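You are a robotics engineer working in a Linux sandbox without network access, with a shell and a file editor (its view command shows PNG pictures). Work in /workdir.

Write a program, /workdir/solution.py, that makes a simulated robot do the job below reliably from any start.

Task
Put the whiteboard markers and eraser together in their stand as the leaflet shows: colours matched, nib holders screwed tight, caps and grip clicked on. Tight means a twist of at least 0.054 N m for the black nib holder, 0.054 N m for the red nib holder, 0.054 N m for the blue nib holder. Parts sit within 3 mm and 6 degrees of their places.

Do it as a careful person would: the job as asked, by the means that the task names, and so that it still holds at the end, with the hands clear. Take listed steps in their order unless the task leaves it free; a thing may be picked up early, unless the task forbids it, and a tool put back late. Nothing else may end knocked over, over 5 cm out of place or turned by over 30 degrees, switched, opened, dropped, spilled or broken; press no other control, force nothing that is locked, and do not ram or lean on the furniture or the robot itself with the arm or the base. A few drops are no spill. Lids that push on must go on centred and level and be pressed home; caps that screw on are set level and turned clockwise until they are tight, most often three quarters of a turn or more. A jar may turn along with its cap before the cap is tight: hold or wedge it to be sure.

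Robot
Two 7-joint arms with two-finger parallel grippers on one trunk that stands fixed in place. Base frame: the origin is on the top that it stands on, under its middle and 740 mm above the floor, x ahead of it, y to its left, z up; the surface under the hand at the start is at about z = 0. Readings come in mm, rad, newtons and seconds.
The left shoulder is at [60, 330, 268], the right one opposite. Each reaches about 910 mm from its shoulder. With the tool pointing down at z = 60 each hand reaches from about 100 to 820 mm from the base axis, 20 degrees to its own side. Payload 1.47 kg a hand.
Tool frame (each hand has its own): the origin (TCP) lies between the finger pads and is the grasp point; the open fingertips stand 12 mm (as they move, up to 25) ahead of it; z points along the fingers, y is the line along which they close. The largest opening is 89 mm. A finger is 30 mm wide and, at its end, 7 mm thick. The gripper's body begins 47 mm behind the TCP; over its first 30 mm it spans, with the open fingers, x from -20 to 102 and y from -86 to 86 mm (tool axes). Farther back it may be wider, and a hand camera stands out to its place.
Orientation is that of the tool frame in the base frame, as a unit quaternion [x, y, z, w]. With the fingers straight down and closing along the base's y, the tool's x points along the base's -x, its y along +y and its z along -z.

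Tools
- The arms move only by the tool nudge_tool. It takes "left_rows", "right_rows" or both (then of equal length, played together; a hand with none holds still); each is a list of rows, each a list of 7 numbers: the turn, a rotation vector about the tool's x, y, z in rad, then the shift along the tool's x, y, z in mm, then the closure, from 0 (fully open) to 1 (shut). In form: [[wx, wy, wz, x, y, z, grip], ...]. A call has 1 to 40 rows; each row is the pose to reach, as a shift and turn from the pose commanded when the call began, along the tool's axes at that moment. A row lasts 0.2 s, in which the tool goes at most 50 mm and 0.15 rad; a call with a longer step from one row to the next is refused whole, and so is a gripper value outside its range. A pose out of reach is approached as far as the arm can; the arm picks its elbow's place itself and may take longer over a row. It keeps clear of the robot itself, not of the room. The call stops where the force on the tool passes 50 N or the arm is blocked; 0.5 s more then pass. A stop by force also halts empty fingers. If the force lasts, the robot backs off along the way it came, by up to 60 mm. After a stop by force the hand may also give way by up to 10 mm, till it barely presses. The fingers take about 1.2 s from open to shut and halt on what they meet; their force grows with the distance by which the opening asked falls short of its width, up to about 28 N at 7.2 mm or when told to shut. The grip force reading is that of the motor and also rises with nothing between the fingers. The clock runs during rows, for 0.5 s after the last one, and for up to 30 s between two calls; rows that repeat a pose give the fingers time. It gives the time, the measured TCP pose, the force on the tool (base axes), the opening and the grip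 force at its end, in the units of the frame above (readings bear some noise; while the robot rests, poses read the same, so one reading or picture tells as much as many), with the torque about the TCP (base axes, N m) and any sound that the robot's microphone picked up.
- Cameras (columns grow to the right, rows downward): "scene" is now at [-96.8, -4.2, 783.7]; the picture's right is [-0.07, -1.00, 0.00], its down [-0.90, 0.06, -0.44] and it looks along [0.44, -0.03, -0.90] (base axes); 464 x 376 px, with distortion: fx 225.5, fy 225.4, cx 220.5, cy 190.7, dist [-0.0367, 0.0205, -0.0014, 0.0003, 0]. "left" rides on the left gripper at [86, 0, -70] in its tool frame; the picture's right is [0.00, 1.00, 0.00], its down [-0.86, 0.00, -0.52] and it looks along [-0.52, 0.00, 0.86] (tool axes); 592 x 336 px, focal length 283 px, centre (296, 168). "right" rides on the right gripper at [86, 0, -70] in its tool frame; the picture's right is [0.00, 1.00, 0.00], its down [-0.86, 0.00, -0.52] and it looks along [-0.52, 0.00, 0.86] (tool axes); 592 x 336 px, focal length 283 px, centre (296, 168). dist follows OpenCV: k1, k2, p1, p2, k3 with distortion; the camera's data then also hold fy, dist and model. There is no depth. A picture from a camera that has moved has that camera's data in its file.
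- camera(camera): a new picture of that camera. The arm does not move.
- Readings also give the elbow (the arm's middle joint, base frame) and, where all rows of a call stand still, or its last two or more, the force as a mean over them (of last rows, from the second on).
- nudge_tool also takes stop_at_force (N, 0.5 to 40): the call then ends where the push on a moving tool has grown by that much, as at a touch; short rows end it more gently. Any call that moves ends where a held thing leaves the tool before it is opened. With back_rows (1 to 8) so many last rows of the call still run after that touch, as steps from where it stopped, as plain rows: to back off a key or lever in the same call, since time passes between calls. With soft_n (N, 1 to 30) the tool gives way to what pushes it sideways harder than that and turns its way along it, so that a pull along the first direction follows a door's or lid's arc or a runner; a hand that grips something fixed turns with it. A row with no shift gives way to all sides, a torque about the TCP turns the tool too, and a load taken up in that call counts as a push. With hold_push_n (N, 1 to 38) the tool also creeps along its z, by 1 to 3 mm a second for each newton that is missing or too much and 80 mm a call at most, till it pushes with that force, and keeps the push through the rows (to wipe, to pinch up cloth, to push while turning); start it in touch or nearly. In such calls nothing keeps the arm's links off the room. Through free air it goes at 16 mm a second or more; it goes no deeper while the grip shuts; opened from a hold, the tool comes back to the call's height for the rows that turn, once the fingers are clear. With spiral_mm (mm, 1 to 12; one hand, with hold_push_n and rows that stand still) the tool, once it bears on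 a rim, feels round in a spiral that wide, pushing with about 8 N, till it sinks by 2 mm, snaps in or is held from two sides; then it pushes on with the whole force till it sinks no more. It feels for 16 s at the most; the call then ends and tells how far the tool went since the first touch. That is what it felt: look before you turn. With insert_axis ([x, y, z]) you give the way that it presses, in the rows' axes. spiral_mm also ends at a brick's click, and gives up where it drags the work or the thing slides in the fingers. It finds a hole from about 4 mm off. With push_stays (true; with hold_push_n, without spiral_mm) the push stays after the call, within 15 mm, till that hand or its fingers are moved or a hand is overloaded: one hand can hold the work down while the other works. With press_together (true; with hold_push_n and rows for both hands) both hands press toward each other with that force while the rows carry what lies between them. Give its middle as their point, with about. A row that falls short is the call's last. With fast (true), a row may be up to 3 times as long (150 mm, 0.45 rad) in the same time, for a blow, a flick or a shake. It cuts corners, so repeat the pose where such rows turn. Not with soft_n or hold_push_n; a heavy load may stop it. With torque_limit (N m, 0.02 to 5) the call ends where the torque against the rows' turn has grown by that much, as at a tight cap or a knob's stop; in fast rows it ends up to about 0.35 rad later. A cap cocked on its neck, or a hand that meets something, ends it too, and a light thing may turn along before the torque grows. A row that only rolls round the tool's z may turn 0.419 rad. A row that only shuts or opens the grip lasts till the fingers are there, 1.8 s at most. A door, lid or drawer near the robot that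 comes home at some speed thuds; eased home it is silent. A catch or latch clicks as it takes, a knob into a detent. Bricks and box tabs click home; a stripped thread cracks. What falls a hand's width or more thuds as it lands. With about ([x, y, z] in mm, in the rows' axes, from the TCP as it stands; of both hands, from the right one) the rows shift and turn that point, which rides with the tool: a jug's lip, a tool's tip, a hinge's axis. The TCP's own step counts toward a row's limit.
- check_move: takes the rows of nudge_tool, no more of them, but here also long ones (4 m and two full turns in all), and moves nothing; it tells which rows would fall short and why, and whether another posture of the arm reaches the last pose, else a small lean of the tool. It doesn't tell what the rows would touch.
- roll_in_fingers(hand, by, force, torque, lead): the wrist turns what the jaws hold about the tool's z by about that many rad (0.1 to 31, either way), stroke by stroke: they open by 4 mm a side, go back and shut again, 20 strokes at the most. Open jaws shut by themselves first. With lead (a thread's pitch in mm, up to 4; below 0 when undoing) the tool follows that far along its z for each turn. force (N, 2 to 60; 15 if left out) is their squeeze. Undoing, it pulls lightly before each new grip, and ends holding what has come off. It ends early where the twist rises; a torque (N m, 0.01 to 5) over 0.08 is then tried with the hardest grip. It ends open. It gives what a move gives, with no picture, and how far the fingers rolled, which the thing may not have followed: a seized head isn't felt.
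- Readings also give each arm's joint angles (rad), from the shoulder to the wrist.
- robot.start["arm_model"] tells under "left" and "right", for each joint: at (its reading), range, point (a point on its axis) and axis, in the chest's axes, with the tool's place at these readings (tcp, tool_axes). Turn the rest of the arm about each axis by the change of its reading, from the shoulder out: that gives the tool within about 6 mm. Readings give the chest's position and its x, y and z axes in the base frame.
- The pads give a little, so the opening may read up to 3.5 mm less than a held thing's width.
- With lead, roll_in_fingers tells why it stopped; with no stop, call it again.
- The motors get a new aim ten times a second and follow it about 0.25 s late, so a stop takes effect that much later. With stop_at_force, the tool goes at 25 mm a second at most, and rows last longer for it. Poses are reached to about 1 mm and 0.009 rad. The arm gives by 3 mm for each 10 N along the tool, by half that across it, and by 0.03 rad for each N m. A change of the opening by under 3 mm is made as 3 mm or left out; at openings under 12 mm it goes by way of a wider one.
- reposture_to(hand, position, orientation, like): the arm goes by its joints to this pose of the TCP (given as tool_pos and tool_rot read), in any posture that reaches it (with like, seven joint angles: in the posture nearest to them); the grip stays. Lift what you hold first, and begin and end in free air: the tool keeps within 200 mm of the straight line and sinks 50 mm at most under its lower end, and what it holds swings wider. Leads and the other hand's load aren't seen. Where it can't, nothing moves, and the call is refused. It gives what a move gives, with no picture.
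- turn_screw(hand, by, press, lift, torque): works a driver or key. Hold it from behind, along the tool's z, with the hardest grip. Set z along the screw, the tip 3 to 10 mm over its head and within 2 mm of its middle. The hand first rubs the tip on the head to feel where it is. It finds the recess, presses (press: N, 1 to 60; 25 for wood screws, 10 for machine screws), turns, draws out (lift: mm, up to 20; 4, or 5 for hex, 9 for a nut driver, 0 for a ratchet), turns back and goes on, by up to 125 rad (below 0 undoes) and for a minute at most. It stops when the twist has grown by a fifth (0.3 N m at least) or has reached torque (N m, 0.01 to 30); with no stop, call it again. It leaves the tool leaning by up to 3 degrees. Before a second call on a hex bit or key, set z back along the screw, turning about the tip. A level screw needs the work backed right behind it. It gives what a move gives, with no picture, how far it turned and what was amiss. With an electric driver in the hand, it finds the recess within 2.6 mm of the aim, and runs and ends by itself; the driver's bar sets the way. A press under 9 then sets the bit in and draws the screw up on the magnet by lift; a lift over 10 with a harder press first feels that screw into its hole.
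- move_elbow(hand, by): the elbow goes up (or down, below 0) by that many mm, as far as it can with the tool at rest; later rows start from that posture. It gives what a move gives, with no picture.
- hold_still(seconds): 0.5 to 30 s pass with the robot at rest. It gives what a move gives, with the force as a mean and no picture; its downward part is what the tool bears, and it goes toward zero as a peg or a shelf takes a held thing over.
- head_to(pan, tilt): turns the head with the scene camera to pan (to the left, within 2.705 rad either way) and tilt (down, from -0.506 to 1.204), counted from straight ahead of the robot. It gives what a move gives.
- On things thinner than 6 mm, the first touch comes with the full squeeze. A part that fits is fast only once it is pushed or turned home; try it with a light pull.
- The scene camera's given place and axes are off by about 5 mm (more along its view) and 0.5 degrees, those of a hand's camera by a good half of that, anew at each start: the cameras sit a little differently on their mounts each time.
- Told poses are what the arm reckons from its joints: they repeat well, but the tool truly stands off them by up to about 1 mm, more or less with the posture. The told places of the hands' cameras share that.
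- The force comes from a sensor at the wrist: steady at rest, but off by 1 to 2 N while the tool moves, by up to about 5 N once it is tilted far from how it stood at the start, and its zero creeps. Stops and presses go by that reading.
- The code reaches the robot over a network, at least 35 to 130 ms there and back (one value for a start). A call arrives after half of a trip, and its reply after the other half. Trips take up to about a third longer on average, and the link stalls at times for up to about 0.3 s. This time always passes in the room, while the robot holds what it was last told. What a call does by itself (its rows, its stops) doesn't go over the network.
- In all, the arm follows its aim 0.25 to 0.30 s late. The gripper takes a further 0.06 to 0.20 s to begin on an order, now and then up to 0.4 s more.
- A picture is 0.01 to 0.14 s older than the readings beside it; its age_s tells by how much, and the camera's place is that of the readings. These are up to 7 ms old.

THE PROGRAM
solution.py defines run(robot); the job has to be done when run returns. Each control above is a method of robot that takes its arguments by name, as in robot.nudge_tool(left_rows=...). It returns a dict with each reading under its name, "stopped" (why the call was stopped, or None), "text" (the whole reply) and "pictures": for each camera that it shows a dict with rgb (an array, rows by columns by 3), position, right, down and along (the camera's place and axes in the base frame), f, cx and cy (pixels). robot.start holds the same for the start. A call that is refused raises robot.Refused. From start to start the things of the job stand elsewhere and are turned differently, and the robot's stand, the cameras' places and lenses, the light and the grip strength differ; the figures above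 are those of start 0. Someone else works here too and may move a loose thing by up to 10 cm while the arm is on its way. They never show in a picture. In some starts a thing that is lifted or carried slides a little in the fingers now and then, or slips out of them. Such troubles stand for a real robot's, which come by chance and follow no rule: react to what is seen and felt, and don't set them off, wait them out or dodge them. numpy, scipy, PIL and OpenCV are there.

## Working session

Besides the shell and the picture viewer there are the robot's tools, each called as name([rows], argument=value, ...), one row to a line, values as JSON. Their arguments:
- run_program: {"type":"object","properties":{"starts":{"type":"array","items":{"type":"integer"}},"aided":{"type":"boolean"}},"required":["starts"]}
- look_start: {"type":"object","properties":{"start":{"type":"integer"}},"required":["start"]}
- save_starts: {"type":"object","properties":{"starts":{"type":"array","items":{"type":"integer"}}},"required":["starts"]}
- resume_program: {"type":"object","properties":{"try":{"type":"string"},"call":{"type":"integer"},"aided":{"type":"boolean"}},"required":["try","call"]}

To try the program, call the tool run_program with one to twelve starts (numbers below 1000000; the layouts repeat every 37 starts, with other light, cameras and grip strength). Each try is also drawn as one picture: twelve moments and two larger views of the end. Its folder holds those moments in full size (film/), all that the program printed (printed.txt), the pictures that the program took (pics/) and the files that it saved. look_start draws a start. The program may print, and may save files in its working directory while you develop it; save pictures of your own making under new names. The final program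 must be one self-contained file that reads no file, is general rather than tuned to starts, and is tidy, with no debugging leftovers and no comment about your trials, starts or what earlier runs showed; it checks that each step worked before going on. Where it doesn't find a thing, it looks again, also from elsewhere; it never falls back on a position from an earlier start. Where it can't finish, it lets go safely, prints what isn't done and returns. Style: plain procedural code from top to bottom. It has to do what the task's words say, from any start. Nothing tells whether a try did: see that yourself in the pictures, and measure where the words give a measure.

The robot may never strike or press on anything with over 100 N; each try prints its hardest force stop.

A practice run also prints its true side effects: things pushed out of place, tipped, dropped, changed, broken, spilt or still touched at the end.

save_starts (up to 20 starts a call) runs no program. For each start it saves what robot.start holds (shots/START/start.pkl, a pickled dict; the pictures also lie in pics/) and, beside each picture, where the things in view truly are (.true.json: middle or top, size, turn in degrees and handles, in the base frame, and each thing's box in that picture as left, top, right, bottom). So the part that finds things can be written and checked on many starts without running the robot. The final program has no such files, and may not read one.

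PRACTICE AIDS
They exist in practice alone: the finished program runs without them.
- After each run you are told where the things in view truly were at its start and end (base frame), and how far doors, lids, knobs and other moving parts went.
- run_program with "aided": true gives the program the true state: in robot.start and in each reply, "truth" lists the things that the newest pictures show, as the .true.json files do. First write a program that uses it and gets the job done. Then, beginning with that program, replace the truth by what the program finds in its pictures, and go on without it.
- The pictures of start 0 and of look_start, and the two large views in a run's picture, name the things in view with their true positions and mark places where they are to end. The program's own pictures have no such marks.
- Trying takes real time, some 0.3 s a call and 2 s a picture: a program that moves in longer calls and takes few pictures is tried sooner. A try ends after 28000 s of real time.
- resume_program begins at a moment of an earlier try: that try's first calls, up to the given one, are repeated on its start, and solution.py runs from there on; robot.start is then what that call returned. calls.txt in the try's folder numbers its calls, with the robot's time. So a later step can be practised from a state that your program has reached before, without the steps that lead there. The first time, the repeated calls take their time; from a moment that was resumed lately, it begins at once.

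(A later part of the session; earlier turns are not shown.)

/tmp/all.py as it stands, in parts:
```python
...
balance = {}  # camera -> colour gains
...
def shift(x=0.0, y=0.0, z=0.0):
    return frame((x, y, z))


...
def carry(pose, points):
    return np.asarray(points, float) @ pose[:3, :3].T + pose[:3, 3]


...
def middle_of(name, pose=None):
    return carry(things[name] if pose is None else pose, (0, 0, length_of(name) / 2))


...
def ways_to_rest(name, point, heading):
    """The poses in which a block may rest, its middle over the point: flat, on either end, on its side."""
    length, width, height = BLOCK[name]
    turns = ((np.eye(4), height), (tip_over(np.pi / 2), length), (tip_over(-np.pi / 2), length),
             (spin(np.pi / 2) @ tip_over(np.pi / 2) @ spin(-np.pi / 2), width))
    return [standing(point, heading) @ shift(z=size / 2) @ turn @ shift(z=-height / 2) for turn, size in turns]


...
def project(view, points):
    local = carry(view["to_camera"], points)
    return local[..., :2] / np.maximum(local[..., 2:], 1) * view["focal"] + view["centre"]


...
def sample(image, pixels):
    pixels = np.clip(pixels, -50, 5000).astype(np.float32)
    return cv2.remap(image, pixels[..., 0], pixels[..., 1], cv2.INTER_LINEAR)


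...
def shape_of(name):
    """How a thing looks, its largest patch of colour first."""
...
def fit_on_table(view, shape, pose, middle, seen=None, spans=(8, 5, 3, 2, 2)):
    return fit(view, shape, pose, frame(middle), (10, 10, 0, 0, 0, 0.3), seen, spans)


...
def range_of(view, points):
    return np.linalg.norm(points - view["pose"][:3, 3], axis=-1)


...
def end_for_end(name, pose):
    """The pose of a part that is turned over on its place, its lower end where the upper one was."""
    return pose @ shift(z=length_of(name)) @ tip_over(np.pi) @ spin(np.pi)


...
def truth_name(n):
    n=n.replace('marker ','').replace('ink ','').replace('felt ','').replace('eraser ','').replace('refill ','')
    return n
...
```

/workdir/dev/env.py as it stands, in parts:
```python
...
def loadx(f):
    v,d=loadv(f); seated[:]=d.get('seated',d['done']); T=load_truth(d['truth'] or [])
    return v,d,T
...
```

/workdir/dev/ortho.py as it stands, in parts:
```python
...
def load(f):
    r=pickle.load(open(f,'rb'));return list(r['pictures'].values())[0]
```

View /workdir/view/a.png

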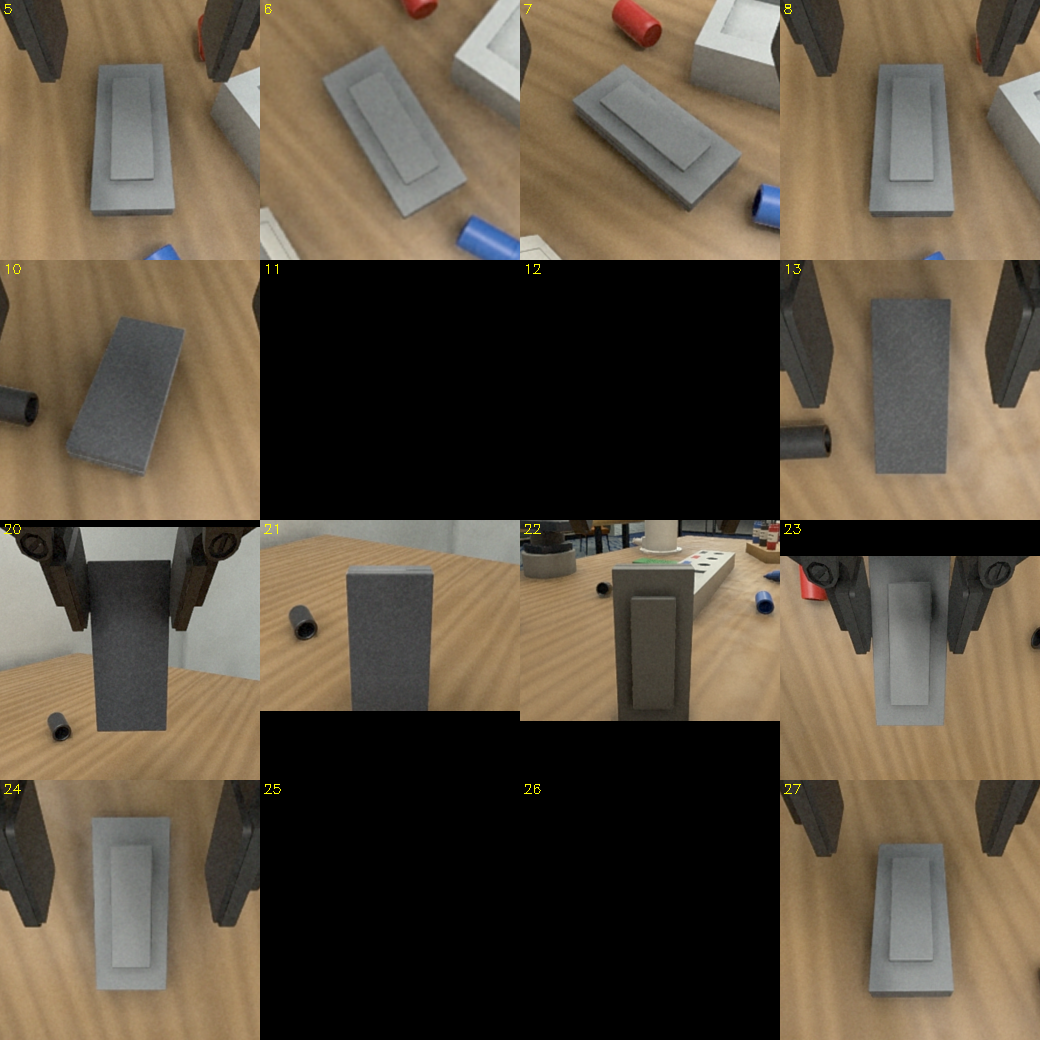

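```bash
cd /workdir; cat src/40_vision.py
```

```text
# ----------------------------------------------------------------------------------------- vision
# A shape is a list of (colour, pieces); a piece is a set of points whose convex hull is solid.

def ramp(values, zero, one):
    return np.clip((values - zero) / (one - zero), 0, 1)


def balance_on_wood(camera, smooth):
    """Colour gains by the table's wood, which is the warmest tint that fills a good share of a picture."""
    pixels, levels = smooth[::2, ::2].reshape(-1, 3), np.arange(-0.1, 1.4, 0.04)
    red, green, blue = pixels.T
    warmth = np.where((green > 35) & (red < 2.1 * green), np.log(red / blue), -9)
    shares = (abs(warmth - levels[:, None]) < 0.12).mean(1)
    wooden = abs(warmth - 0.05 - levels[np.argmax(shares * np.exp(4 * levels) * (shares > 0.06))]) < 0.24
    gains = WOOD / np.median(pixels[wooden] if wooden.any() else pixels, 0)
    change = gains / balance.setdefault(camera, gains)
    if wooden.mean() > 0.08 and change[0] < 1.35 * change[2]:
        balance[camera] = gains
    return balance[camera].astype(np.float32)


def colour_maps(camera, rgb):
    """The balanced picture, and how much each pixel is of each colour."""
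    smooth = cv2.GaussianBlur(rgb.astype(np.float32), (0, 0), 0.7) + 1
    gains = balance_on_wood(camera, smooth)
    level = smooth.mean(2) * gains[1]
    red, green, blue = np.log(smooth * gains + 0.06).transpose(2, 0, 1)
    warmth = red - blue
    maps = {"red": ramp(red - green, 0.45, 0.65), "blue": ramp(warmth, -0.1, -0.3) * ramp(blue - green, 0, 0.1),
            "green": ramp(np.minimum(green - red, green - blue), 0.08, 0.22)}
    dull = (1 - maps["red"]) * (1 - maps["blue"]) * (1 - maps["green"])
    plain = dull * ramp(warmth, 0.43, 0.29)
    wood = dull * ramp(warmth, 0.33, 0.47) * ramp(level, 0.3, 0.45)
    shaded = dull * (ramp(level, 0.55, 0.42) + ramp(level, 0.3, 0.2)) / 2
    maps.update(plain=plain, black=np.maximum(plain * ramp(level, 1.0, 0.75), shaded),
                light=plain * ramp(level, 0.95, 1.25), dark=ramp(level, 0.7, 0.45), wood=wood, any=1 - wood)
    return cv2.GaussianBlur(rgb * gains, (0, 0), 0.5), maps


def project(view, points):
    local = carry(view["to_camera"], points)
    return local[..., :2] / np.maximum(local[..., 2:], 1) * view["focal"] + view["centre"]


def on_level(view, pixels, height):
    """Where the rays through pixels meet a level."""
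    rays = (np.asarray(pixels, float) - view["centre"]) / view["focal"]
    rays = np.concatenate([rays, np.ones(rays.shape[:-1] + (1,))], -1) @ view["pose"][:3, :3].T
    eye = view["pose"][:3, 3]
    return eye + rays * ((height - eye[2]) / np.minimum(rays[..., 2], -0.02))[..., None]


def sample(image, pixels):
    pixels = np.clip(pixels, -50, 5000).astype(np.float32)
    return cv2.remap(image, pixels[..., 0], pixels[..., 1], cv2.INTER_LINEAR)


def covered(view, pieces, grow=0):
    """The pixels that convex pieces cover."""
    mask = np.zeros(view["rgb"].shape[:2], np.uint8)
    for piece in pieces:
        piece = piece[carry(view["to_camera"], piece)[:, 2] > 8]
        if len(piece) > 2:
            corners = np.clip(project(view, piece), -4000, 4000) * 8
            cv2.fillConvexPoly(mask, cv2.convexHull(corners.round().astype(np.int32)), 1, shift=3)
    if grow:
        mask = cv2.dilate(mask, cv2.getStructuringElement(cv2.MORPH_ELLIPSE, (2 * grow + 1,) * 2))
    return mask.astype(np.float32)


def box(x, y, z):
    return np.array(list(itertools.product(x, y, z)), float)


def rings(profile, x=0.0, y=0.0):
    angles = np.linspace(0, 2 * np.pi, 24, endpoint=False)
    return np.array([(x + r * np.cos(a), y + r * np.sin(a), z) for z, r in profile for a in angles])


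BALL = rings([(-1, 0), (-0.7, 0.74), (0, 1.03), (0.7, 0.74), (1, 0)])[::2]


def finger_pads(width):
    tips, half = fingertips(width) - 0.5, width / 2 + 0.7
    rim = [(end * x, tips - back) for end in (1, -1) for x, back in ((15.4, 42), (15.4, 3.2), (14.5, 1), (12.3, 0))]
    return [np.array([(x, side * y, z) for x, z in rim for y in (half, half + 6.2)]) for side in (1, -1)]


def feet_pieces():
    pieces = [carry(frame(row[:3], row[3:12].reshape(3, 3)),
                    (box(*zip(-row[12:15], row[12:15]))[:, None] + BALL * row[15]).reshape(-1, 3))
              for row in np.vstack([MAST[2:4], FEET[1::2]])]
    return pieces + [rings([(0, 49), (47, 49)], -2)] + [rings([(0, 65), (11, 65)], x, y) for x, y, _ in SHOULDER.values()]


def robot_pieces(camera):
    pieces = [spot + BALL * 28 for spot in np.linspace(*POLE, 25)]
    for hand in HANDS:
        width = width_of(hand)
        balls = hand_balls(width)
        if hand == camera:
            balls = balls[balls[:, 4] > 0][len(PALM_BALLS):]
            pieces += [carry(tool_of(hand), pad) for pad in finger_pads(width)]
            shank = np.vstack([box((-16, 16), (width / 2, width / 2 + thick), [fingertips(width) - back])
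                               for thick, back in ((7, 9), (13, 70))])
            pieces += [carry(tool_of(hand), shank * (1, side, 1)) for side in (1, -1)]
        centres, radii, _ = arm_balls(hand, joints_of(hand)[None], balls)
        pieces += [centre + BALL * (radius + (2 if hand == camera else 6)) for centre, radius in zip(centres[0], radii)]
    return pieces


def prepare(camera, picture):
    rgb, focal = picture["rgb"], np.array([picture["f"], picture.get("fy", picture["f"])])
    centre = np.array([picture["cx"], picture["cy"]]) - 0.5
    within = np.ones(rgb.shape[:2], np.float32)
    if "dist" in picture:
        lens = np.array([[focal[0], 0, centre[0]], [0, focal[1], centre[1]], [0, 0, 1]])
        rgb, within = (cv2.undistort(image, lens, np.array(picture["dist"], float)) for image in (rgb, within))
    axes = Rotation.from_matrix(np.column_stack([picture[key] for key in ("right", "down", "along")])).as_matrix()
    pose = frame(picture["position"], axes) @ mounting.get(camera, np.eye(4))
    view = {"camera": camera, "pose": pose, "to_camera": inverse(pose), "focal": focal, "centre": centre}
    view["rgb"], view["maps"] = colour_maps(camera, rgb)
    vivid = sum(view["maps"][colour] for colour in ("red", "blue", "green")) > 0.6
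    view["vivid"] = cv2.dilate(vivid.astype(np.float32), np.ones((9, 9), np.uint8))
    hidden = np.maximum(covered(view, robot_pieces(camera), 2), covered(view, feet_pieces(), 2) * (1 - view["vivid"]))
    view["seen"] = (within > 0.99) * (1 - hidden)
    return view


def take_picture(robot, camera):
    reply = robot.camera(camera=camera)
    picture = reply["pictures"][camera]
    TRUTH[0] = reply.get("truth")  # dbg
    keep_picture(camera, picture)  # dbg
    if opening.get(camera) == FULLY_OPEN and calibration[camera] < WELL_CALIBRATED:
        calibrate(prepare(camera, picture))
    return prepare(camera, picture)


def shape_of(name):
    """How a thing looks, its largest patch of colour first."""
    kind, colour = kind_of(name), colour_of(name)
    if kind == "leaflet":
        return [("plain", [np.array([(x, y, z) for x, z in ((0, 2), LEAFLET_TOP) for y in (-210, 210)], float)])]
    if kind == "stand":
        (length, width, top), (a, b) = BLOCK[kind], np.array(LABEL_SIZE) / 2
        labels = [(hue, [box((x - a, x + a), (LABEL_ROW - b, LABEL_ROW + b), [top])]) for hue, (x, _) in SOCKETS.items()]
        return [("light", [box((-length / 2, length / 2), (-width / 2, width / 2), [top])])] + labels
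    if kind == "rack":
        return [(hue, [piece + (x, y, RACK_FLOOR) for piece in pieces]) for part, (x, y) in slots.items()
                for hue, pieces in [racked_shape_of(part)]]
    if kind == "barrel":
        return [(colour, [rings([(0, 10.5), (BAND[0], 10.5)])]), ("any", body_of(name, np.eye(4)))]
    if kind == "cartridge":
        return [(colour, [rings([(0, 6), (WHITE_END[0][0], 6)])]), ("light", [rings(WHITE_END)])]
    if kind == "grip":
        length, width, top = BLOCK[kind]
        return [(colour, [np.vstack([box((cut - length / 2, length / 2 - cut), (cut - width / 2, width / 2 - cut), heights)
                                     for cut, heights in ((0.3, (2, top - 2)), (2, (0.5, top)))])])]
    return [(colour, body_of(name, np.eye(4)))]


def racked_shape_of(name):
    """What shows well of a part in the rack, or of its empty slot."""
    if name not in racked:
        return "dark", [rings([(BLOCK["rack"][2] - RACK_FLOOR, thickness_of(name) / 2 + 0.6)])]
    if kind_of(name) == "cartridge":
        return shape_of(name)[1]
    return "any", [np.maximum(piece, (-99, -99, BAND[0])) for piece in body_of(name, np.eye(4))]


def body_of(name, pose=None):
    """Convex pieces, in the base frame, of all that a thing hides."""
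    kind, pose = kind_of(name), things[name] if pose is None else pose
    if kind in BLOCK:
        length, width, height = BLOCK[kind]
        pieces = [box((-length / 2, length / 2), (-width / 2, width / 2), (0, height))]
    elif kind == "leaflet":
        pieces = [np.vstack([shape_of(name)[0][1][0], box([LEAFLET_FOOT], (-210, 210), [0])])]
    else:
        pieces = [rings(piece) for piece in PROFILE[kind]]
    return [carry(pose, piece) for piece in pieces]


def outline(view, pieces, pose, spacing=2.0):
    """Points along the silhouette of a union of pieces, and their outward directions in the picture."""
    hulls = []
    for piece in pieces:
        pixels = np.clip(project(view, carry(pose, piece)), -3000, 3000)
        order = cv2.convexHull(pixels.astype(np.float32), returnPoints=False)[:, 0]
        edges = np.roll(pixels[order], -1, 0) - pixels[order]
        lengths = np.linalg.norm(edges, axis=1) + 1e-9
        hulls.append((piece[order], pixels[order], lengths, edges[:, ::-1] * (1, -1) / lengths[:, None]))
    points, normals = [], []
    for i, (corners, _, lengths, outward) in enumerate(hulls):
        ends = np.cumsum(lengths)
        count = int(np.clip(ends[-1] / spacing, 12, 240))
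        along = (np.arange(count) + 0.5) * ends[-1] / count
        edge = np.searchsorted(ends, along)
        share = (1 - (ends[edge] - along) / lengths[edge])[:, None]
        spots = corners[edge] * (1 - share) + np.roll(corners, -1, 0)[edge] * share
        pixels, keep = project(view, carry(pose, spots)) + outward[edge], np.ones(count, bool)
        for _, rim, _, faces in hulls[:i] + hulls[i + 1:]:
            keep &= (pixels @ faces.T - (rim * faces).sum(1)).max(1) > 0
        points.append(spots[keep])
        normals.append(outward[edge][keep])
    return np.vstack(points), np.vstack(normals)


def edges_of(view, seen, shape, pose, span):
    """For outline points that are in sight: where they are, their normals, and how far off their edge lies."""
    steps = np.arange(-span - 3, span + 3.1, 0.5)
    middle, found = np.arange(6, len(steps) - 6), [np.zeros((1, 7))]
    for colour, pieces in shape:
        points, normals = outline(view, pieces, pose)
        if not len(points):
            continue
        points = carry(pose, points)
        lines = project(view, points)[:, None] + normals[:, None] * steps[:, None]
        sight, member, rgb = sample(seen, lines), sample(view["maps"][colour], lines), sample(view["rgb"], lines)
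        change = np.linalg.norm(rgb[:, 2:] - rgb[:, :-2], axis=2)
        leaving = sum(member[:, middle - k] - member[:, middle + k] for k in (3, 4, 5)) / 3
        merit = ramp(leaving, 0.25, 0.7) * change[:, middle - 1] * (sight[:, middle - 3] * sight[:, middle + 3] > 0.9)
        best = np.argmax(merit / (1 + (steps[middle] / (span + 1)) ** 2), 1)
        around = middle[best][:, None] + np.arange(-2, 3)
        weights = np.take_along_axis(change, around - 1, 1) ** 3 + 1e-12
        offsets = np.where(merit.max(1) > 0.015, (steps[around] * weights).sum(1) / weights.sum(1), np.nan)
        in_sight = (sight[:, len(steps) // 2] > 0.9) & (carry(view["to_camera"], points)[:, 2] > 20)
        found.append(np.c_[points, normals, offsets, in_sight])
    found = np.vstack(found)
    return found[found[:, 6] > 0, :6], found[:, 6].mean()


def fit(view, shape, pose, pivot, leeway, seen=None, spans=(8, 5, 3, 2, 2)):
    """Move a pose about a pivot, by about the leeway (3 shifts, 3 turns), till the shape lies on the picture.

    Gives the pose, the share of the outline in sight that found its edge, and the share that is in sight.
    """
    seen, leeway = view["seen"] if seen is None else seen, np.array(leeway, float) + 1e-6
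    change, moved, support, sight = np.zeros(6), pose, 0.0, 0.0
    for span in spans:
        edges, sight = edges_of(view, seen, shape, moved, span)
        hits = edges[np.isfinite(edges[:, 5])]
        if len(hits) < 6:
            return moved, 0.0, sight
        points, normals, offsets = hits[:, :3], hits[:, 3:5], hits[:, 5]
        motions = list(pivot[:3, :3].T) + [np.cross(axis, points - pivot[:3, 3]) for axis in pivot[:3, :3].T]
        pixels = project(view, points)
        slopes = np.column_stack([((project(view, points + 1e-3 * motion) - pixels) * normals).sum(1) * 1e3
                                  for motion in motions])
        step = np.zeros(6)
        for scale in (0.8, 0.4, 0.25):
            weights = 0.3 / (1 + ((offsets - slopes @ step) / max(scale * span, 0.6)) ** 2) ** 2
            step = np.linalg.solve((slopes.T * weights) @ slopes + np.diag(leeway ** -2),
                                   (slopes.T * weights) @ offsets - change / leeway ** 2)
        change += step
        moved = pivot @ frame(change[:3], Rotation.from_rotvec(change[3:]).as_matrix()) @ inverse(pivot) @ pose
        support = (abs(offsets - slopes @ step) < 1.3).sum() / len(edges)
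    return moved, support, sight


def fit_on_table(view, shape, pose, middle, seen=None, spans=(8, 5, 3, 2, 2)):
    return fit(view, shape, pose, frame(middle), (10, 10, 0, 0, 0, 0.3), seen, spans)


def calibrate(view):
    """Correct a hand camera's place by where it sees its own open fingers."""
    hand = view["camera"]
    tool, shape = tool_of(hand), [("black", finger_pads(width_of(hand)))]
    tips = covered(view, [carry(tool, np.maximum(pad, (-99, -99, 1))) for pad in shape[0][1]], 14)
    tips *= 1 - covered(view, [carry(tool, box((14, 16), (side * 49, side * 60), (-30, -5))) for side in (1, -1)], 10)
    seeming, support, _ = fit(view, shape, tool, view["pose"], (3, 3, 3, 0.004, 0.004, 0.005), tips, (12, 8, 4, 2, 2))
    note("calibrate", hand, "%.2f" % support, (inverse(tool) @ seeming)[:3, 3])  # dbg
    if support > calibration[hand]:
        change = view["to_camera"] @ tool @ inverse(seeming) @ view["pose"]
        mounting[hand], calibration[hand] = mounting.get(hand, np.eye(4)) @ change, support


def over_table(points, inset=0.0):
    pose, half = room["table"]
    return (abs(carry(inverse(pose), points)[..., :2]) < half - inset).all(-1)


def search(views, template, step, headings, inset=0.0):
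    """The place and heading on the table where a template's points (colour, x, y, z, weight) match best."""
    pad = int(max(np.hypot(x, y) for _, x, y, _, _ in template) / step) + 2
    pose, half = room["table"]
    corners = carry(pose, box((-half[0], half[0]), (-half[1], half[1]), [0]))
    xs, ys = (np.arange(corners[:, i].min() - pad * step, corners[:, i].max() + pad * step, step) for i in (0, 1))
    grid = np.stack(np.meshgrid(xs, ys, [0.0], indexing="ij"), -1)[:, :, 0]
    evidence = {}
    for height in {z for _, _, _, z, _ in template}:
        pixels = [project(view, grid + height * UP) for view in views]
        sights = [sample(view["seen"], spots) / np.linalg.norm(grid - view["pose"][:3, 3], axis=2) ** 2 * 1e6
                  for view, spots in zip(views, pixels)]
        for colour in {hue for hue, _, _, z, _ in template if z == height}:
            total = sum((2 * sample(view["maps"][colour], spots) - 1) * sight for view, spots, sight in zip(views, pixels, sights))
            evidence[colour, height] = (total / (sum(sights) + 0.05)).astype(np.float32)
    inner = grid[pad:-pad, pad:-pad]
    allowed, best = over_table(inner, inset), (-np.inf, None)
    for heading in headings:
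        score = np.zeros(inner.shape[:2], np.float32)
        for colour, x, y, z, weight in template:
            i, j = np.round(rotation_z(heading)[:2, :2] @ (x, y) / step).astype(int) + pad
            score += weight * evidence[colour, z][i:i + score.shape[0], j:j + score.shape[1]]
        score[~allowed] = -np.inf
        if score.max() > best[0]:
            best = score.max(), frame(inner.reshape(-1, 3)[score.argmax()]) @ spin(heading)
    return best[0] / sum(abs(point[4]) for point in template), best[1]


def find_table(views):
    xs = np.arange(-1300, 1301, 8.0)
    grid = np.stack(np.meshgrid(xs + 300, xs, [0.0], indexing="ij"), -1)[:, :, 0]
    wood, hidden = np.zeros(grid.shape[:2], bool), np.hypot(grid[..., 0], grid[..., 1]) < 1000
    for view in views:
        pixels = project(view, grid)
        sight = sample(view["seen"], pixels) > 0.5
        wood |= sight & (sample(view["maps"]["wood"] * (1 - view["maps"]["dark"]), pixels) > 0.7)
        hidden &= ~sight
    wood = cv2.morphologyEx(wood.astype(np.uint8), cv2.MORPH_OPEN, np.ones((5, 5), np.uint8))
    if not wood.any():
        return
    _, labels = cv2.connectedComponents(cv2.dilate(wood | hidden, np.ones((5, 5), np.uint8)))
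    top = (wood > 0) & (labels == np.bincount(labels[wood > 0]).argmax())
    centre, size, angle = cv2.minAreaRect(grid[top][:, :2].astype(np.float32))
    room["table"] = shift(*centre) @ spin(np.radians(angle)), np.array(size) / 2


def find_leaflet(views):
    """Find the leaflet; the wall is behind it, and furniture may stand at the table's ends."""
    slope, edge = LEAFLET_TOP[0] / LEAFLET_TOP[1], LEAFLET_WIDTH / 2
    across = np.linspace(20 - edge, edge - 20, 9)
    template = [("light", z * slope, y, z, 1) for z in (14, 90, 170, 250) for y in across]
    template += [("wood", -16, y, 0, 1.5) for y in across]
    template += [("wood", z * slope, y, z, 2.5) for z in (14, 50, 90) for y in (-edge - 16, edge + 16)]
    score, pose = search(views, template, 10, np.radians(np.arange(0, 360, 4)), 120)
    note("leaflet", "%.2f" % score)  # dbg
    if score < 0.3:
        return
    for view in views:
        better, support, sight = fit_on_table(view, shape_of("leaflet"), pose, pose[:3, 3], spans=(5, 3, 2))
        if support * sight > 0.25 and distance(better, pose) < 30:
            pose = better
    things["leaflet"] = pose
    table, half = room["table"]
    sides = [(table @ spin(k * np.pi / 2), half[k % 2]) for k in range(4)]
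    back = int(np.argmax([side[:3, 0] @ pose[:3, 0] for side, _ in sides]))
    room["walls"] = [solid(sides[back][0] @ shift(sides[back][1] + 1020), (1000, 3000, 3000))]
    room["walls"] += [solid(side @ shift(out + 1150), (1000, 3000, 300)) for side, out in sides[1 - back % 2::2]]
```

```bash
cd /workdir; cat dev/env.py; cat src/05_debug.py; cat dev/truthlib.py
```

```text
import glob,sys
sys.path.insert(0,'/workdir/dev')
_src=''.join(open(f).read() for f in ['/workdir/src/10_geometry.py','/workdir/src/05_debug.py']+sorted(glob.glob('/workdir/src/[2-9]*.py'))+['/workdir/dev/truthlib.py'])
exec(compile(_src.replace('open("log.txt", "w")','sys.stdout'),'all','exec'))
open('/tmp/all.py','w').write(_src)
from layouts import layout
def reset():
    for d in(now,opening,held,things,room,slots,mounting,balance,tints,last_seen,trust): d.clear()
    done.clear();racked.clear();calibration.update(left=.5,right=.5)
def start(s):
    reset();st=pickle.load(open(f'/workdir/shots/{s}/start.pkl','rb'));now.update(st);return st
def show(view,items=(),scale=2,mask=True,crop=None,flip=None):
    im=np.clip(255*(view['rgb'][:,:,::-1]/2.4)**.75,0,255).astype(np.uint8)
    if mask: im[view['seen']<.5]//=2
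    im=cv2.resize(im,None,fx=scale,fy=scale,interpolation=cv2.INTER_CUBIC)
    for shape,pose,col in items:
        for c,pieces in shape:
            p,n=outline(view,pieces,pose,1.5);p=carry(pose,p);p=p[carry(view['to_camera'],p)[:,2]>10]
            for u in ((project(view,p)+.5)*scale-.5).round().astype(int):
                if 0<=u[0]<im.shape[1] and 0<=u[1]<im.shape[0]: im[u[1],u[0]]=col
    if crop is not None:
        u=((project(view,np.array(crop[0],float))+.5)*scale).astype(int);r=crop[1]
        im=cv2.copyMakeBorder(im,2*r,2*r,2*r,2*r,0);u=np.clip(u+2*r,r,np.array(im.shape[1::-1])-r);im=im[u[1]-r:u[1]+r,u[0]-r:u[0]+r]
    return np.ascontiguousarray(im[::-1,::-1]) if view['camera']!='scene' else im
def sheet(ims,cols,out='/workdir/view/a.png',labels=None):
    h=max(i.shape[0] for i in ims);w=max(i.shape[1] for i in ims);S=np.zeros((h*((len(ims)+cols-1)//cols),w*cols,3),np.uint8)
    for k,i in enumerate(ims):
        S[k//cols*h:k//cols*h+i.shape[0],k%cols*w:k%cols*w+i.shape[1]]=i
        if labels: cv2.putText(S,str(labels[k]),(k%cols*w+3,k//cols*h+13),0,.45,(0,255,255),1)
    cv2.imwrite(out,S)
def loadv(f,state=True):
    d=pickle.load(open(f,'rb'));now.update(d['now']);d['picture']['rgb']=cv2.imdecode(d['picture']['rgb'],1)
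    if state:
        for k in('things','held','room','slots','mounting'): globals()[k].clear();globals()[k].update(d[k])
        done[:]=d['done'];racked[:]=d['racked']
    return prepare(d['camera'],d['picture']),d
def yaw(p): return heading_of(p[:3,0])
def rack_of(T):
    a,b=T['blue barrel'][:3,3],T['red barrel'][:3,3]; c=T['blue cartridge'][:3,3]; k=T['black barrel'][:3,3]
    p=(c+k)/2;p[2]=0; return frame(p)@spin(heading_of(b-a))
def default_slots():
    slots.update({c+' '+k:(x,RACK_ROWS[k]) for k,cs in(('barrel',('blue','black','red')),('cartridge',('red','blue','black'))) for c,x in zip(cs,RACK_COLUMNS)})
def files(run): return sorted(glob.glob(f'/workdir/runs/{run}/v*.pkl'))
def loadx(f):
    v,d=loadv(f); seated[:]=d.get('seated',d['done']); T=load_truth(d['truth'] or [])
    return v,d,T
def load_state(f):
    """state from truth, for pictures of oracle runs"""
    v,d,T=loadx(f); s=int(f.split('start')[1].split('/')[0]); L=load_truth(layout(s).values()); default_slots()
    if 'stand' in T: things['stand']=T['stand']
    things.setdefault('stand',L['stand']); things['rack']=rack_of(L); H=[h[0] for h in held.values()]
    for n in T:
        if n not in seated+racked+H and n!='leaflet' and (kind_of(n) in PROFILE and T[n][2,3]>7 and is_upright(T[n]) or n in('pad','grip') and T[n][2,3]>20): seated.append(n); things[n]=T[n]
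    for n in racked: things[n]=L[n]
    TRUTH[0]=d['truth']
    if '/01' in f or '/02' in f and int(f.split('runs/')[1][:3])<25:
        h=v['camera']
        if h in mounting: mounting[h]=mounting[h]@shift(z=-2.1); v=prepare(h,d['picture'])
    return v,d,T,L
import pickle, time, sys  # dbg
import numpy as np  # dbg
np.set_printoptions(precision=2, suppress=True, linewidth=200)  # dbg
LOG = open("log.txt", "w")  # dbg
def note(*words): print("%6.1f" % now.get("time", 0), *words, file=LOG, flush=True)  # dbg
SHOTS = [0]  # dbg
def keep_picture(camera, picture): SHOTS[0] += 1; note("picture", SHOTS[0], camera); pickle.dump(dict(now={k: v for k, v in now.items() if k not in ("text", "arm_model")}, camera=camera, picture=dict(picture, rgb=cv2.imencode(".png", picture["rgb"])[1]), things=dict(things), held=dict(held), room=dict(room), done=list(done), seated=list(seated), oriented=set(oriented), slots=dict(slots), racked=list(racked), mounting=dict(mounting), truth=TRUTH[0]), open("v%03d.pkl" % SHOTS[0], "wb"))  # dbg
TRUTH = [None]  # dbg
CHOICE = [None]  # dbg
ROBOT = [None]  # dbg
def TWIST(name): return [(t["name"][-6:], t["yaw"], t["foot_top_z"], t["tilt"]) for t in TRUTH[0] or [] if t["name"] in (name, colour_of(name) + " marker barrel")]  # dbg
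def HOLD(hand):  # dbg
    name, grasp = held[hand]; mine = tool_of(hand) @ grasp  # dbg
    for t in [t for t in TRUTH[0] or [] if truth_name(t["name"]) == name]:  # dbg
        off = tool_of(hand)[:3, :3].T @ (np.array(t["centre"]) - middle_of(name, mine)); tilt = t["tilt"] - np.degrees(np.arccos(np.clip(mine[2, 2], -1, 1)))  # dbg
        if np.linalg.norm(off) > 3 or abs(tilt) > 3.5: return "%s %.0f w %.1f" % (off, tilt, width_of(hand))  # dbg
SCORES, SHADE, ON_END = [None], [None], [None]  # dbg
def OFF(name): return [str((middle_of(name) - t["centre"]).round(1)) for t in TRUTH[0] or [] if truth_name(t["name"]) == name] or "?"  # dbg
def FINAL():  # dbg
    T = load_truth(TRUTH[0] or []); things.update({k: T[k] for k in T if k == "stand"})  # dbg
    return " ".join("%s %.1f/%.1f" % (n, np.linalg.norm((T[n] - seat_of(n))[:2, 3]), (T[n] - seat_of(n))[2, 3]) for n in T if n in PARTS and distance(T[n], seat_of(n)) > 2.2), len(T)  # dbg
def truth_name(n):
    n=n.replace('marker ','').replace('ink ','').replace('felt ','').replace('eraser ','').replace('refill ','')
    return n
def truth_pose(t):
    n=truth_name(t['name']);c=t['centre'];y=np.radians(t['yaw']);k=kind_of(n)
    if k=='leaflet': return n,shift(c[0],c[1])@spin(y+np.pi/2)@shift(-96.5)
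    if k in BLOCK or t['tilt']<30: return n,shift(c[0],c[1],t['foot_top_z'][0])@spin(y)
    return n,lying(n,c,y+(np.pi if k=='cap' else 0))
def load_truth(ts):
    return dict(truth_pose(t) for t in ts)
```

```bash
cd /workdir; cat > dev/t_face.py <<'EOF'
exec(open('/workdir/dev/env.py').read())
note=lambda *a:None
import multiprocessing as mp
def true_block(t):
    name=truth_name(t['name'])
    c, y, (lo, hi) = np.array(t["centre"], float), np.radians(t["yaw"]), t["foot_top_z"]
    flat, end, _, side = ways_to_rest(name, c, y)
    if lo>3: return None
    if t["tilt"] < 9: return shift(z=lo) @ flat
    if t["tilt"] > 171: return shift(z=lo + 4 * (name == "pad")) @ end_for_end(name, flat)
    if abs(t["tilt"] - 90) < 5 and hi - lo < 50: return shift(z=lo) @ side
def work(f):
    d=pickle.load(open(f,'rb'))
    if d['camera']=='scene' or not d['truth']: return []
    eye=np.array(d['picture']['position'])
    ts=[t for t in d['truth'] if truth_name(t['name']) in('pad','grip') and np.linalg.norm(eye-t['centre'])<345 and true_block(t) is not None]
    if not ts: return []
    if all(t['tilt']<9 for t in ts) and hash(f)%3: return []
    balance.clear(); v,d,T=loadx(f); out=[]
    for t in ts:
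        n=truth_name(t['name']); p=true_block(t)
        p2,s,si=fit_on_table(v,shape_of(n),p,middle_of(n,p),None,(4,3,2,2))
        if si<0.7: continue
        g=np.stack(np.meshgrid(np.arange(-50,50.1,.5),np.arange(-24,24.1,.5),[0.],indexing='ij'),-1)[:,:,0]
        top=(v['pose'][:3,3]-middle_of(n,p2))@p2[:3,2]>0
        z={('pad',True):18,('pad',False):0,('grip',True):20,('grip',False):0}[n,bool(top)]
        px=project(v,carry(p2,g+(0,0,z)))
        out.append(dict(f=f,n=n,top=bool(top),tilt=t['tilt'],s=s,si=si,r=range_of(v,middle_of(n,p2)),cos=abs((v['pose'][:3,3]-middle_of(n,p2))@p2[:3,2])/range_of(v,middle_of(n,p2)),rgb=sample(v['rgb'],px),seen=sample(v['seen'],px),pose=p2))
    return out
if __name__=='__main__':
    fs=[f for r in ('039','045','046','047') for f in glob.glob(f'/workdir/runs/{r}_start*/v*.pkl')]
    with mp.Pool(4) as P: R=sum(P.map(work,fs,20),[])
    pickle.dump(R,open('/tmp/faces.pkl','wb'))
    import collections; print(collections.Counter((r['n'],r['top']) for r in R))
EOF
nproc; time OMP_NUM_THREADS=1 python3 dev/t_face.py
```

```text
2
Counter({('pad', True): 98, ('grip', True): 61, ('grip', False): 18, ('pad', False): 8})
real	0m14.206s
user	0m23.920s
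sys	0m2.230s
```

```bash
cd /workdir; cat > dev/t_face2.py <<'EOF'
import pickle,numpy as np,cv2
R=pickle.load(open('/tmp/faces.pkl','rb'))
rows=[]
for k in (('pad',True),('pad',False),('grip',True),('grip',False)):
    S=[r for r in R if (r['n'],r['top'])==k]
    S=sorted(S,key=lambda r:r['r']); S=[S[i] for i in np.linspace(0,len(S)-1,10).astype(int)]
    ims=[]
    for r in S:
        im=np.clip(255*(r['rgb'][:,:,::-1]/2.4)**.75,0,255).astype(np.uint8).copy()
        cv2.putText(im,'%d %.1f'%(r['r'],r['cos']),(2,10),0,.35,(0,255,255),1); ims.append(im)
    rows.append(np.hstack(ims))
cv2.imwrite('/workdir/view/a.png',np.vstack(rows))
EOF
python3 dev/t_face2.py
```

```text
(no output)
```

View /workdir/view/a.png

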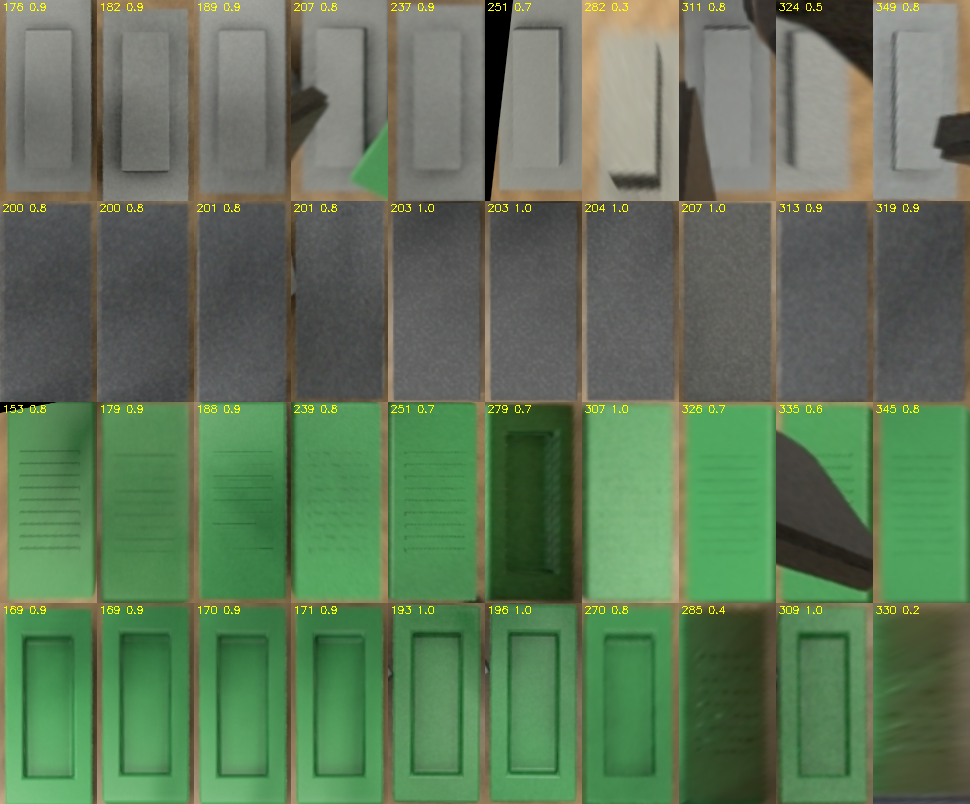

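```bash
cd /workdir; cat > dev/t_face3.py <<'EOF'
import pickle,numpy as np,cv2
np.set_printoptions(precision=3,suppress=True,linewidth=200)
R=pickle.load(open('/tmp/faces.pkl','rb'))
def score(r):
    b=np.log(r['rgb'].sum(2)+.05)[40:161]  # x within 30
    seen=r['seen'][40:161,16:81].mean()
    p=np.median(b[:,4:]-b[:,:-4],0)  # 2 mm difference
    y=np.arange(-24,24.1,.5)[2:-2]
    s=[abs(p[(sg*y>8)&(sg*y<16)]).max() for sg in(1,-1)]
    return np.mean(s),seen,np.exp(np.median(b[:,30:66]))/3
for k in (('pad',True),('pad',False),('grip',True),('grip',False)):
    S=[(score(r),r) for r in R if (r['n'],r['top'])==k and r['cos']>.45 and r['tilt']!=90]
    S=[s for s in S if s[0][1]>.9]
    print(k,len(S),'line',np.percentile([s[0][0] for s in S],[0,5,25,50,75,95,100]),'level',np.percentile([s[0][2] for s in S],[0,5,50,95,100]))
    for s in sorted(S,key=lambda s:s[0][0])[:3]+sorted(S,key=lambda s:s[0][0])[-2:]: print('    ',np.array(s[0]),'%.0f %.2f'%(s[1]['r'],s[1]['cos']),s[1]['f'][14:])
EOF
python3 dev/t_face3.py
```

```text
('pad', True) 77 line [0.125 0.167 0.215 0.273 0.354 0.5   0.572] level [0.826 0.876 1.083 1.302 1.502]
     [0.125 1.    1.276] 324 0.74 046_start350/v048.pkl
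     [0.127 1.    1.211] 330 0.73 046_start335/v033.pkl
     [0.13  1.    1.275] 324 0.74 046_start350/v049.pkl
     [0.523 0.922 1.098] 205 0.78 039_start101/v160.pkl
     [0.572 1.    1.259] 197 0.53 045_start301/v029.pkl
('pad', False) 8 line [0.016 0.017 0.019 0.022 0.024 0.03  0.031] level [0.502 0.502 0.567 0.672 0.672]
     [0.016 1.    0.643] 204 1.00 047_start388/v016.pkl
     [0.017 1.    0.627] 313 0.95 047_start388/v014.pkl
     [0.02  1.    0.672] 205 1.00 047_start388/v013.pkl
     [0.027 1.    0.671] 207 0.99 047_start388/v019.pkl
     [0.031 1.    0.503] 202 0.82 047_start388/v018.pkl
('grip', True) 43 line [0.009 0.01  0.013 0.016 0.021 0.028 0.031] level [0.58  0.606 0.773 0.977 1.125]
     [0.009 1.    0.807] 346 0.80 046_start304/v049.pkl
     [0.009 1.    0.862] 326 0.74 046_start304/v036.pkl
     [0.01  1.    0.818] 342 0.71 039_start122/v028.pkl
     [0.03  1.    0.763] 182 0.88 045_start305/v050.pkl
     [0.031 1.    0.58 ] 177 0.88 047_start370/v005.pkl
('grip', False) 13 line [0.344 0.422 0.516 0.53  0.615 0.718 0.737] level [0.658 0.674 0.757 0.826 0.826]
     [0.344 1.    0.658] 271 0.79 046_start349/v097.pkl
     [0.475 1.    0.685] 234 0.91 046_start349/v095.pkl
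     [0.486 1.    0.786] 272 0.94 046_start349/v068.pkl
     [0.706 1.    0.826] 197 0.98 047_start401/v015.pkl
     [0.737 1.    0.825] 195 1.00 047_start401/v013.pkl
```

```bash
cd /workdir; grep -n "def ask" -A32 src/30_motion.py; for f in runs/0{2[5-9],3[0-39],4[5-6]}_start*/log.txt; do grep -H -i -E "DROPPED|left the tool|slipped" $f | cut -c6-170 | head -3; done
```

```text
3:def ask(robot, control, **arguments):
4-    """Call a control and keep its readings; None if it is refused."""
5-    try:
6-        reply = getattr(robot, control)(**arguments)
7-    except robot.Refused as why:
8-        note("refused", control, why)  # dbg
9-        return None
10-    now.update({key: value for key, value in reply.items() if key != "pictures"})
11-    sounds.extend(word for line in reply["text"].splitlines() if "heard" in line for word in re.findall("[a-z]+", line))
12-    if reply["stopped"] or "heard" in reply["text"]: note("  *", control, reply["stopped"], [line for line in reply["text"].splitlines() if "heard" in line]) if "as much as was asked" not in (reply["stopped"] or "") else 0  # dbg
13-    TRUTH[0] = reply.get("truth", TRUTH[0])  # dbg
14-    for hand in held: note("      hold", held[hand][0], HOLD(hand), control) if HOLD(hand) else 0  # dbg
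15-    for hand in [hand for hand in held if width_of(hand) < 6 or "left the tool" in (reply["stopped"] or "")]:
16-        note("LOST", held[hand][0], tool_of(hand)[:3, 3])  # dbg
17-        name, grasp = held.pop(hand)
18-        last_seen[name] = let_go_at[name] = middle_of(name, tool_of(hand) @ grasp)
19-        oriented.pop(name, None)
20-    return reply
21-
22-
23-def joints_of(hand):
24-    return np.array(now[hand + "_joint angles"], float)
25-
26-
27-def tool_of(hand):
28-    return frame(now[hand + "_tool_pos"], Rotation.from_quat(now[hand + "_tool_rot"]).as_matrix())
29-
30-
31-def width_of(hand):
32-    return now[hand + "_grip_width"]
33-
34-
35-def force_on(hand):
026_start13/log.txt:2748.0   * nudge_tool stopped in row 3 (right hand): the held thing left the tool; the commanded pose is now the measured one []
028_start34/log.txt: 744.5   * nudge_tool stopped in row 9 (left hand): the held thing left the tool; the commanded pose is now the measured one []
028_start34/log.txt: 745.5   * nudge_tool stopped in row 3 (left hand): the held thing left the tool; the commanded pose is now the measured one []
029_start33/log.txt: 273.9   * nudge_tool stopped in row 5 (right hand): the held thing left the tool; the commanded pose is now the measured one []
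030_start48/log.txt: 627.7   * nudge_tool stopped in row 2 (left hand): the held thing left the tool; the commanded pose is now the measured one ['heard: thud']
033_start59/log.txt: 507.9   * nudge_tool stopped in row 2 (right hand): the held thing left the tool; the commanded pose is now the measured one []
039_start102/log.txt:1187.8   * nudge_tool stopped in row 6 (right hand): the held thing left the tool; the commanded pose is now the measured one []
039_start105/log.txt: 990.4   * nudge_tool stopped in row 5 (right hand): the held thing left the tool; the commanded pose is now the measured one []
045_start101/log.txt:1232.6   * nudge_tool stopped in row 6 (right hand): the held thing left the tool; the commanded pose is now the measured one []
046_start101/log.txt: 625.6   * nudge_tool stopped in row 6 (left hand): the held thing left the tool; the commanded pose is now the measured one []
046_start335/log.txt:1023.7   * reposture_to stopped (left hand): the held thing left the tool; the commanded pose is now the measured one []
046_start335/log.txt:1023.7 off the way left stopped (left hand): the held thing left the tool; the commanded pose is now the measured one [ 0.09 -0.1   0.93  2.44  
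046_start349/log.txt: 956.5   * reposture_to stopped (right hand): the held thing left the tool; the commanded pose is now the measured one ['heard: thud']
046_start349/log.txt: 956.5 off the way right stopped (right hand): the held thing left the tool; the commanded pose is now the measured one [-0.73  0.11  1.23  2.17
046_start349/log.txt:1293.9   * reposture_to stopped (right hand): the held thing left the tool; the commanded pose is now the measured one ['heard: thud']
```

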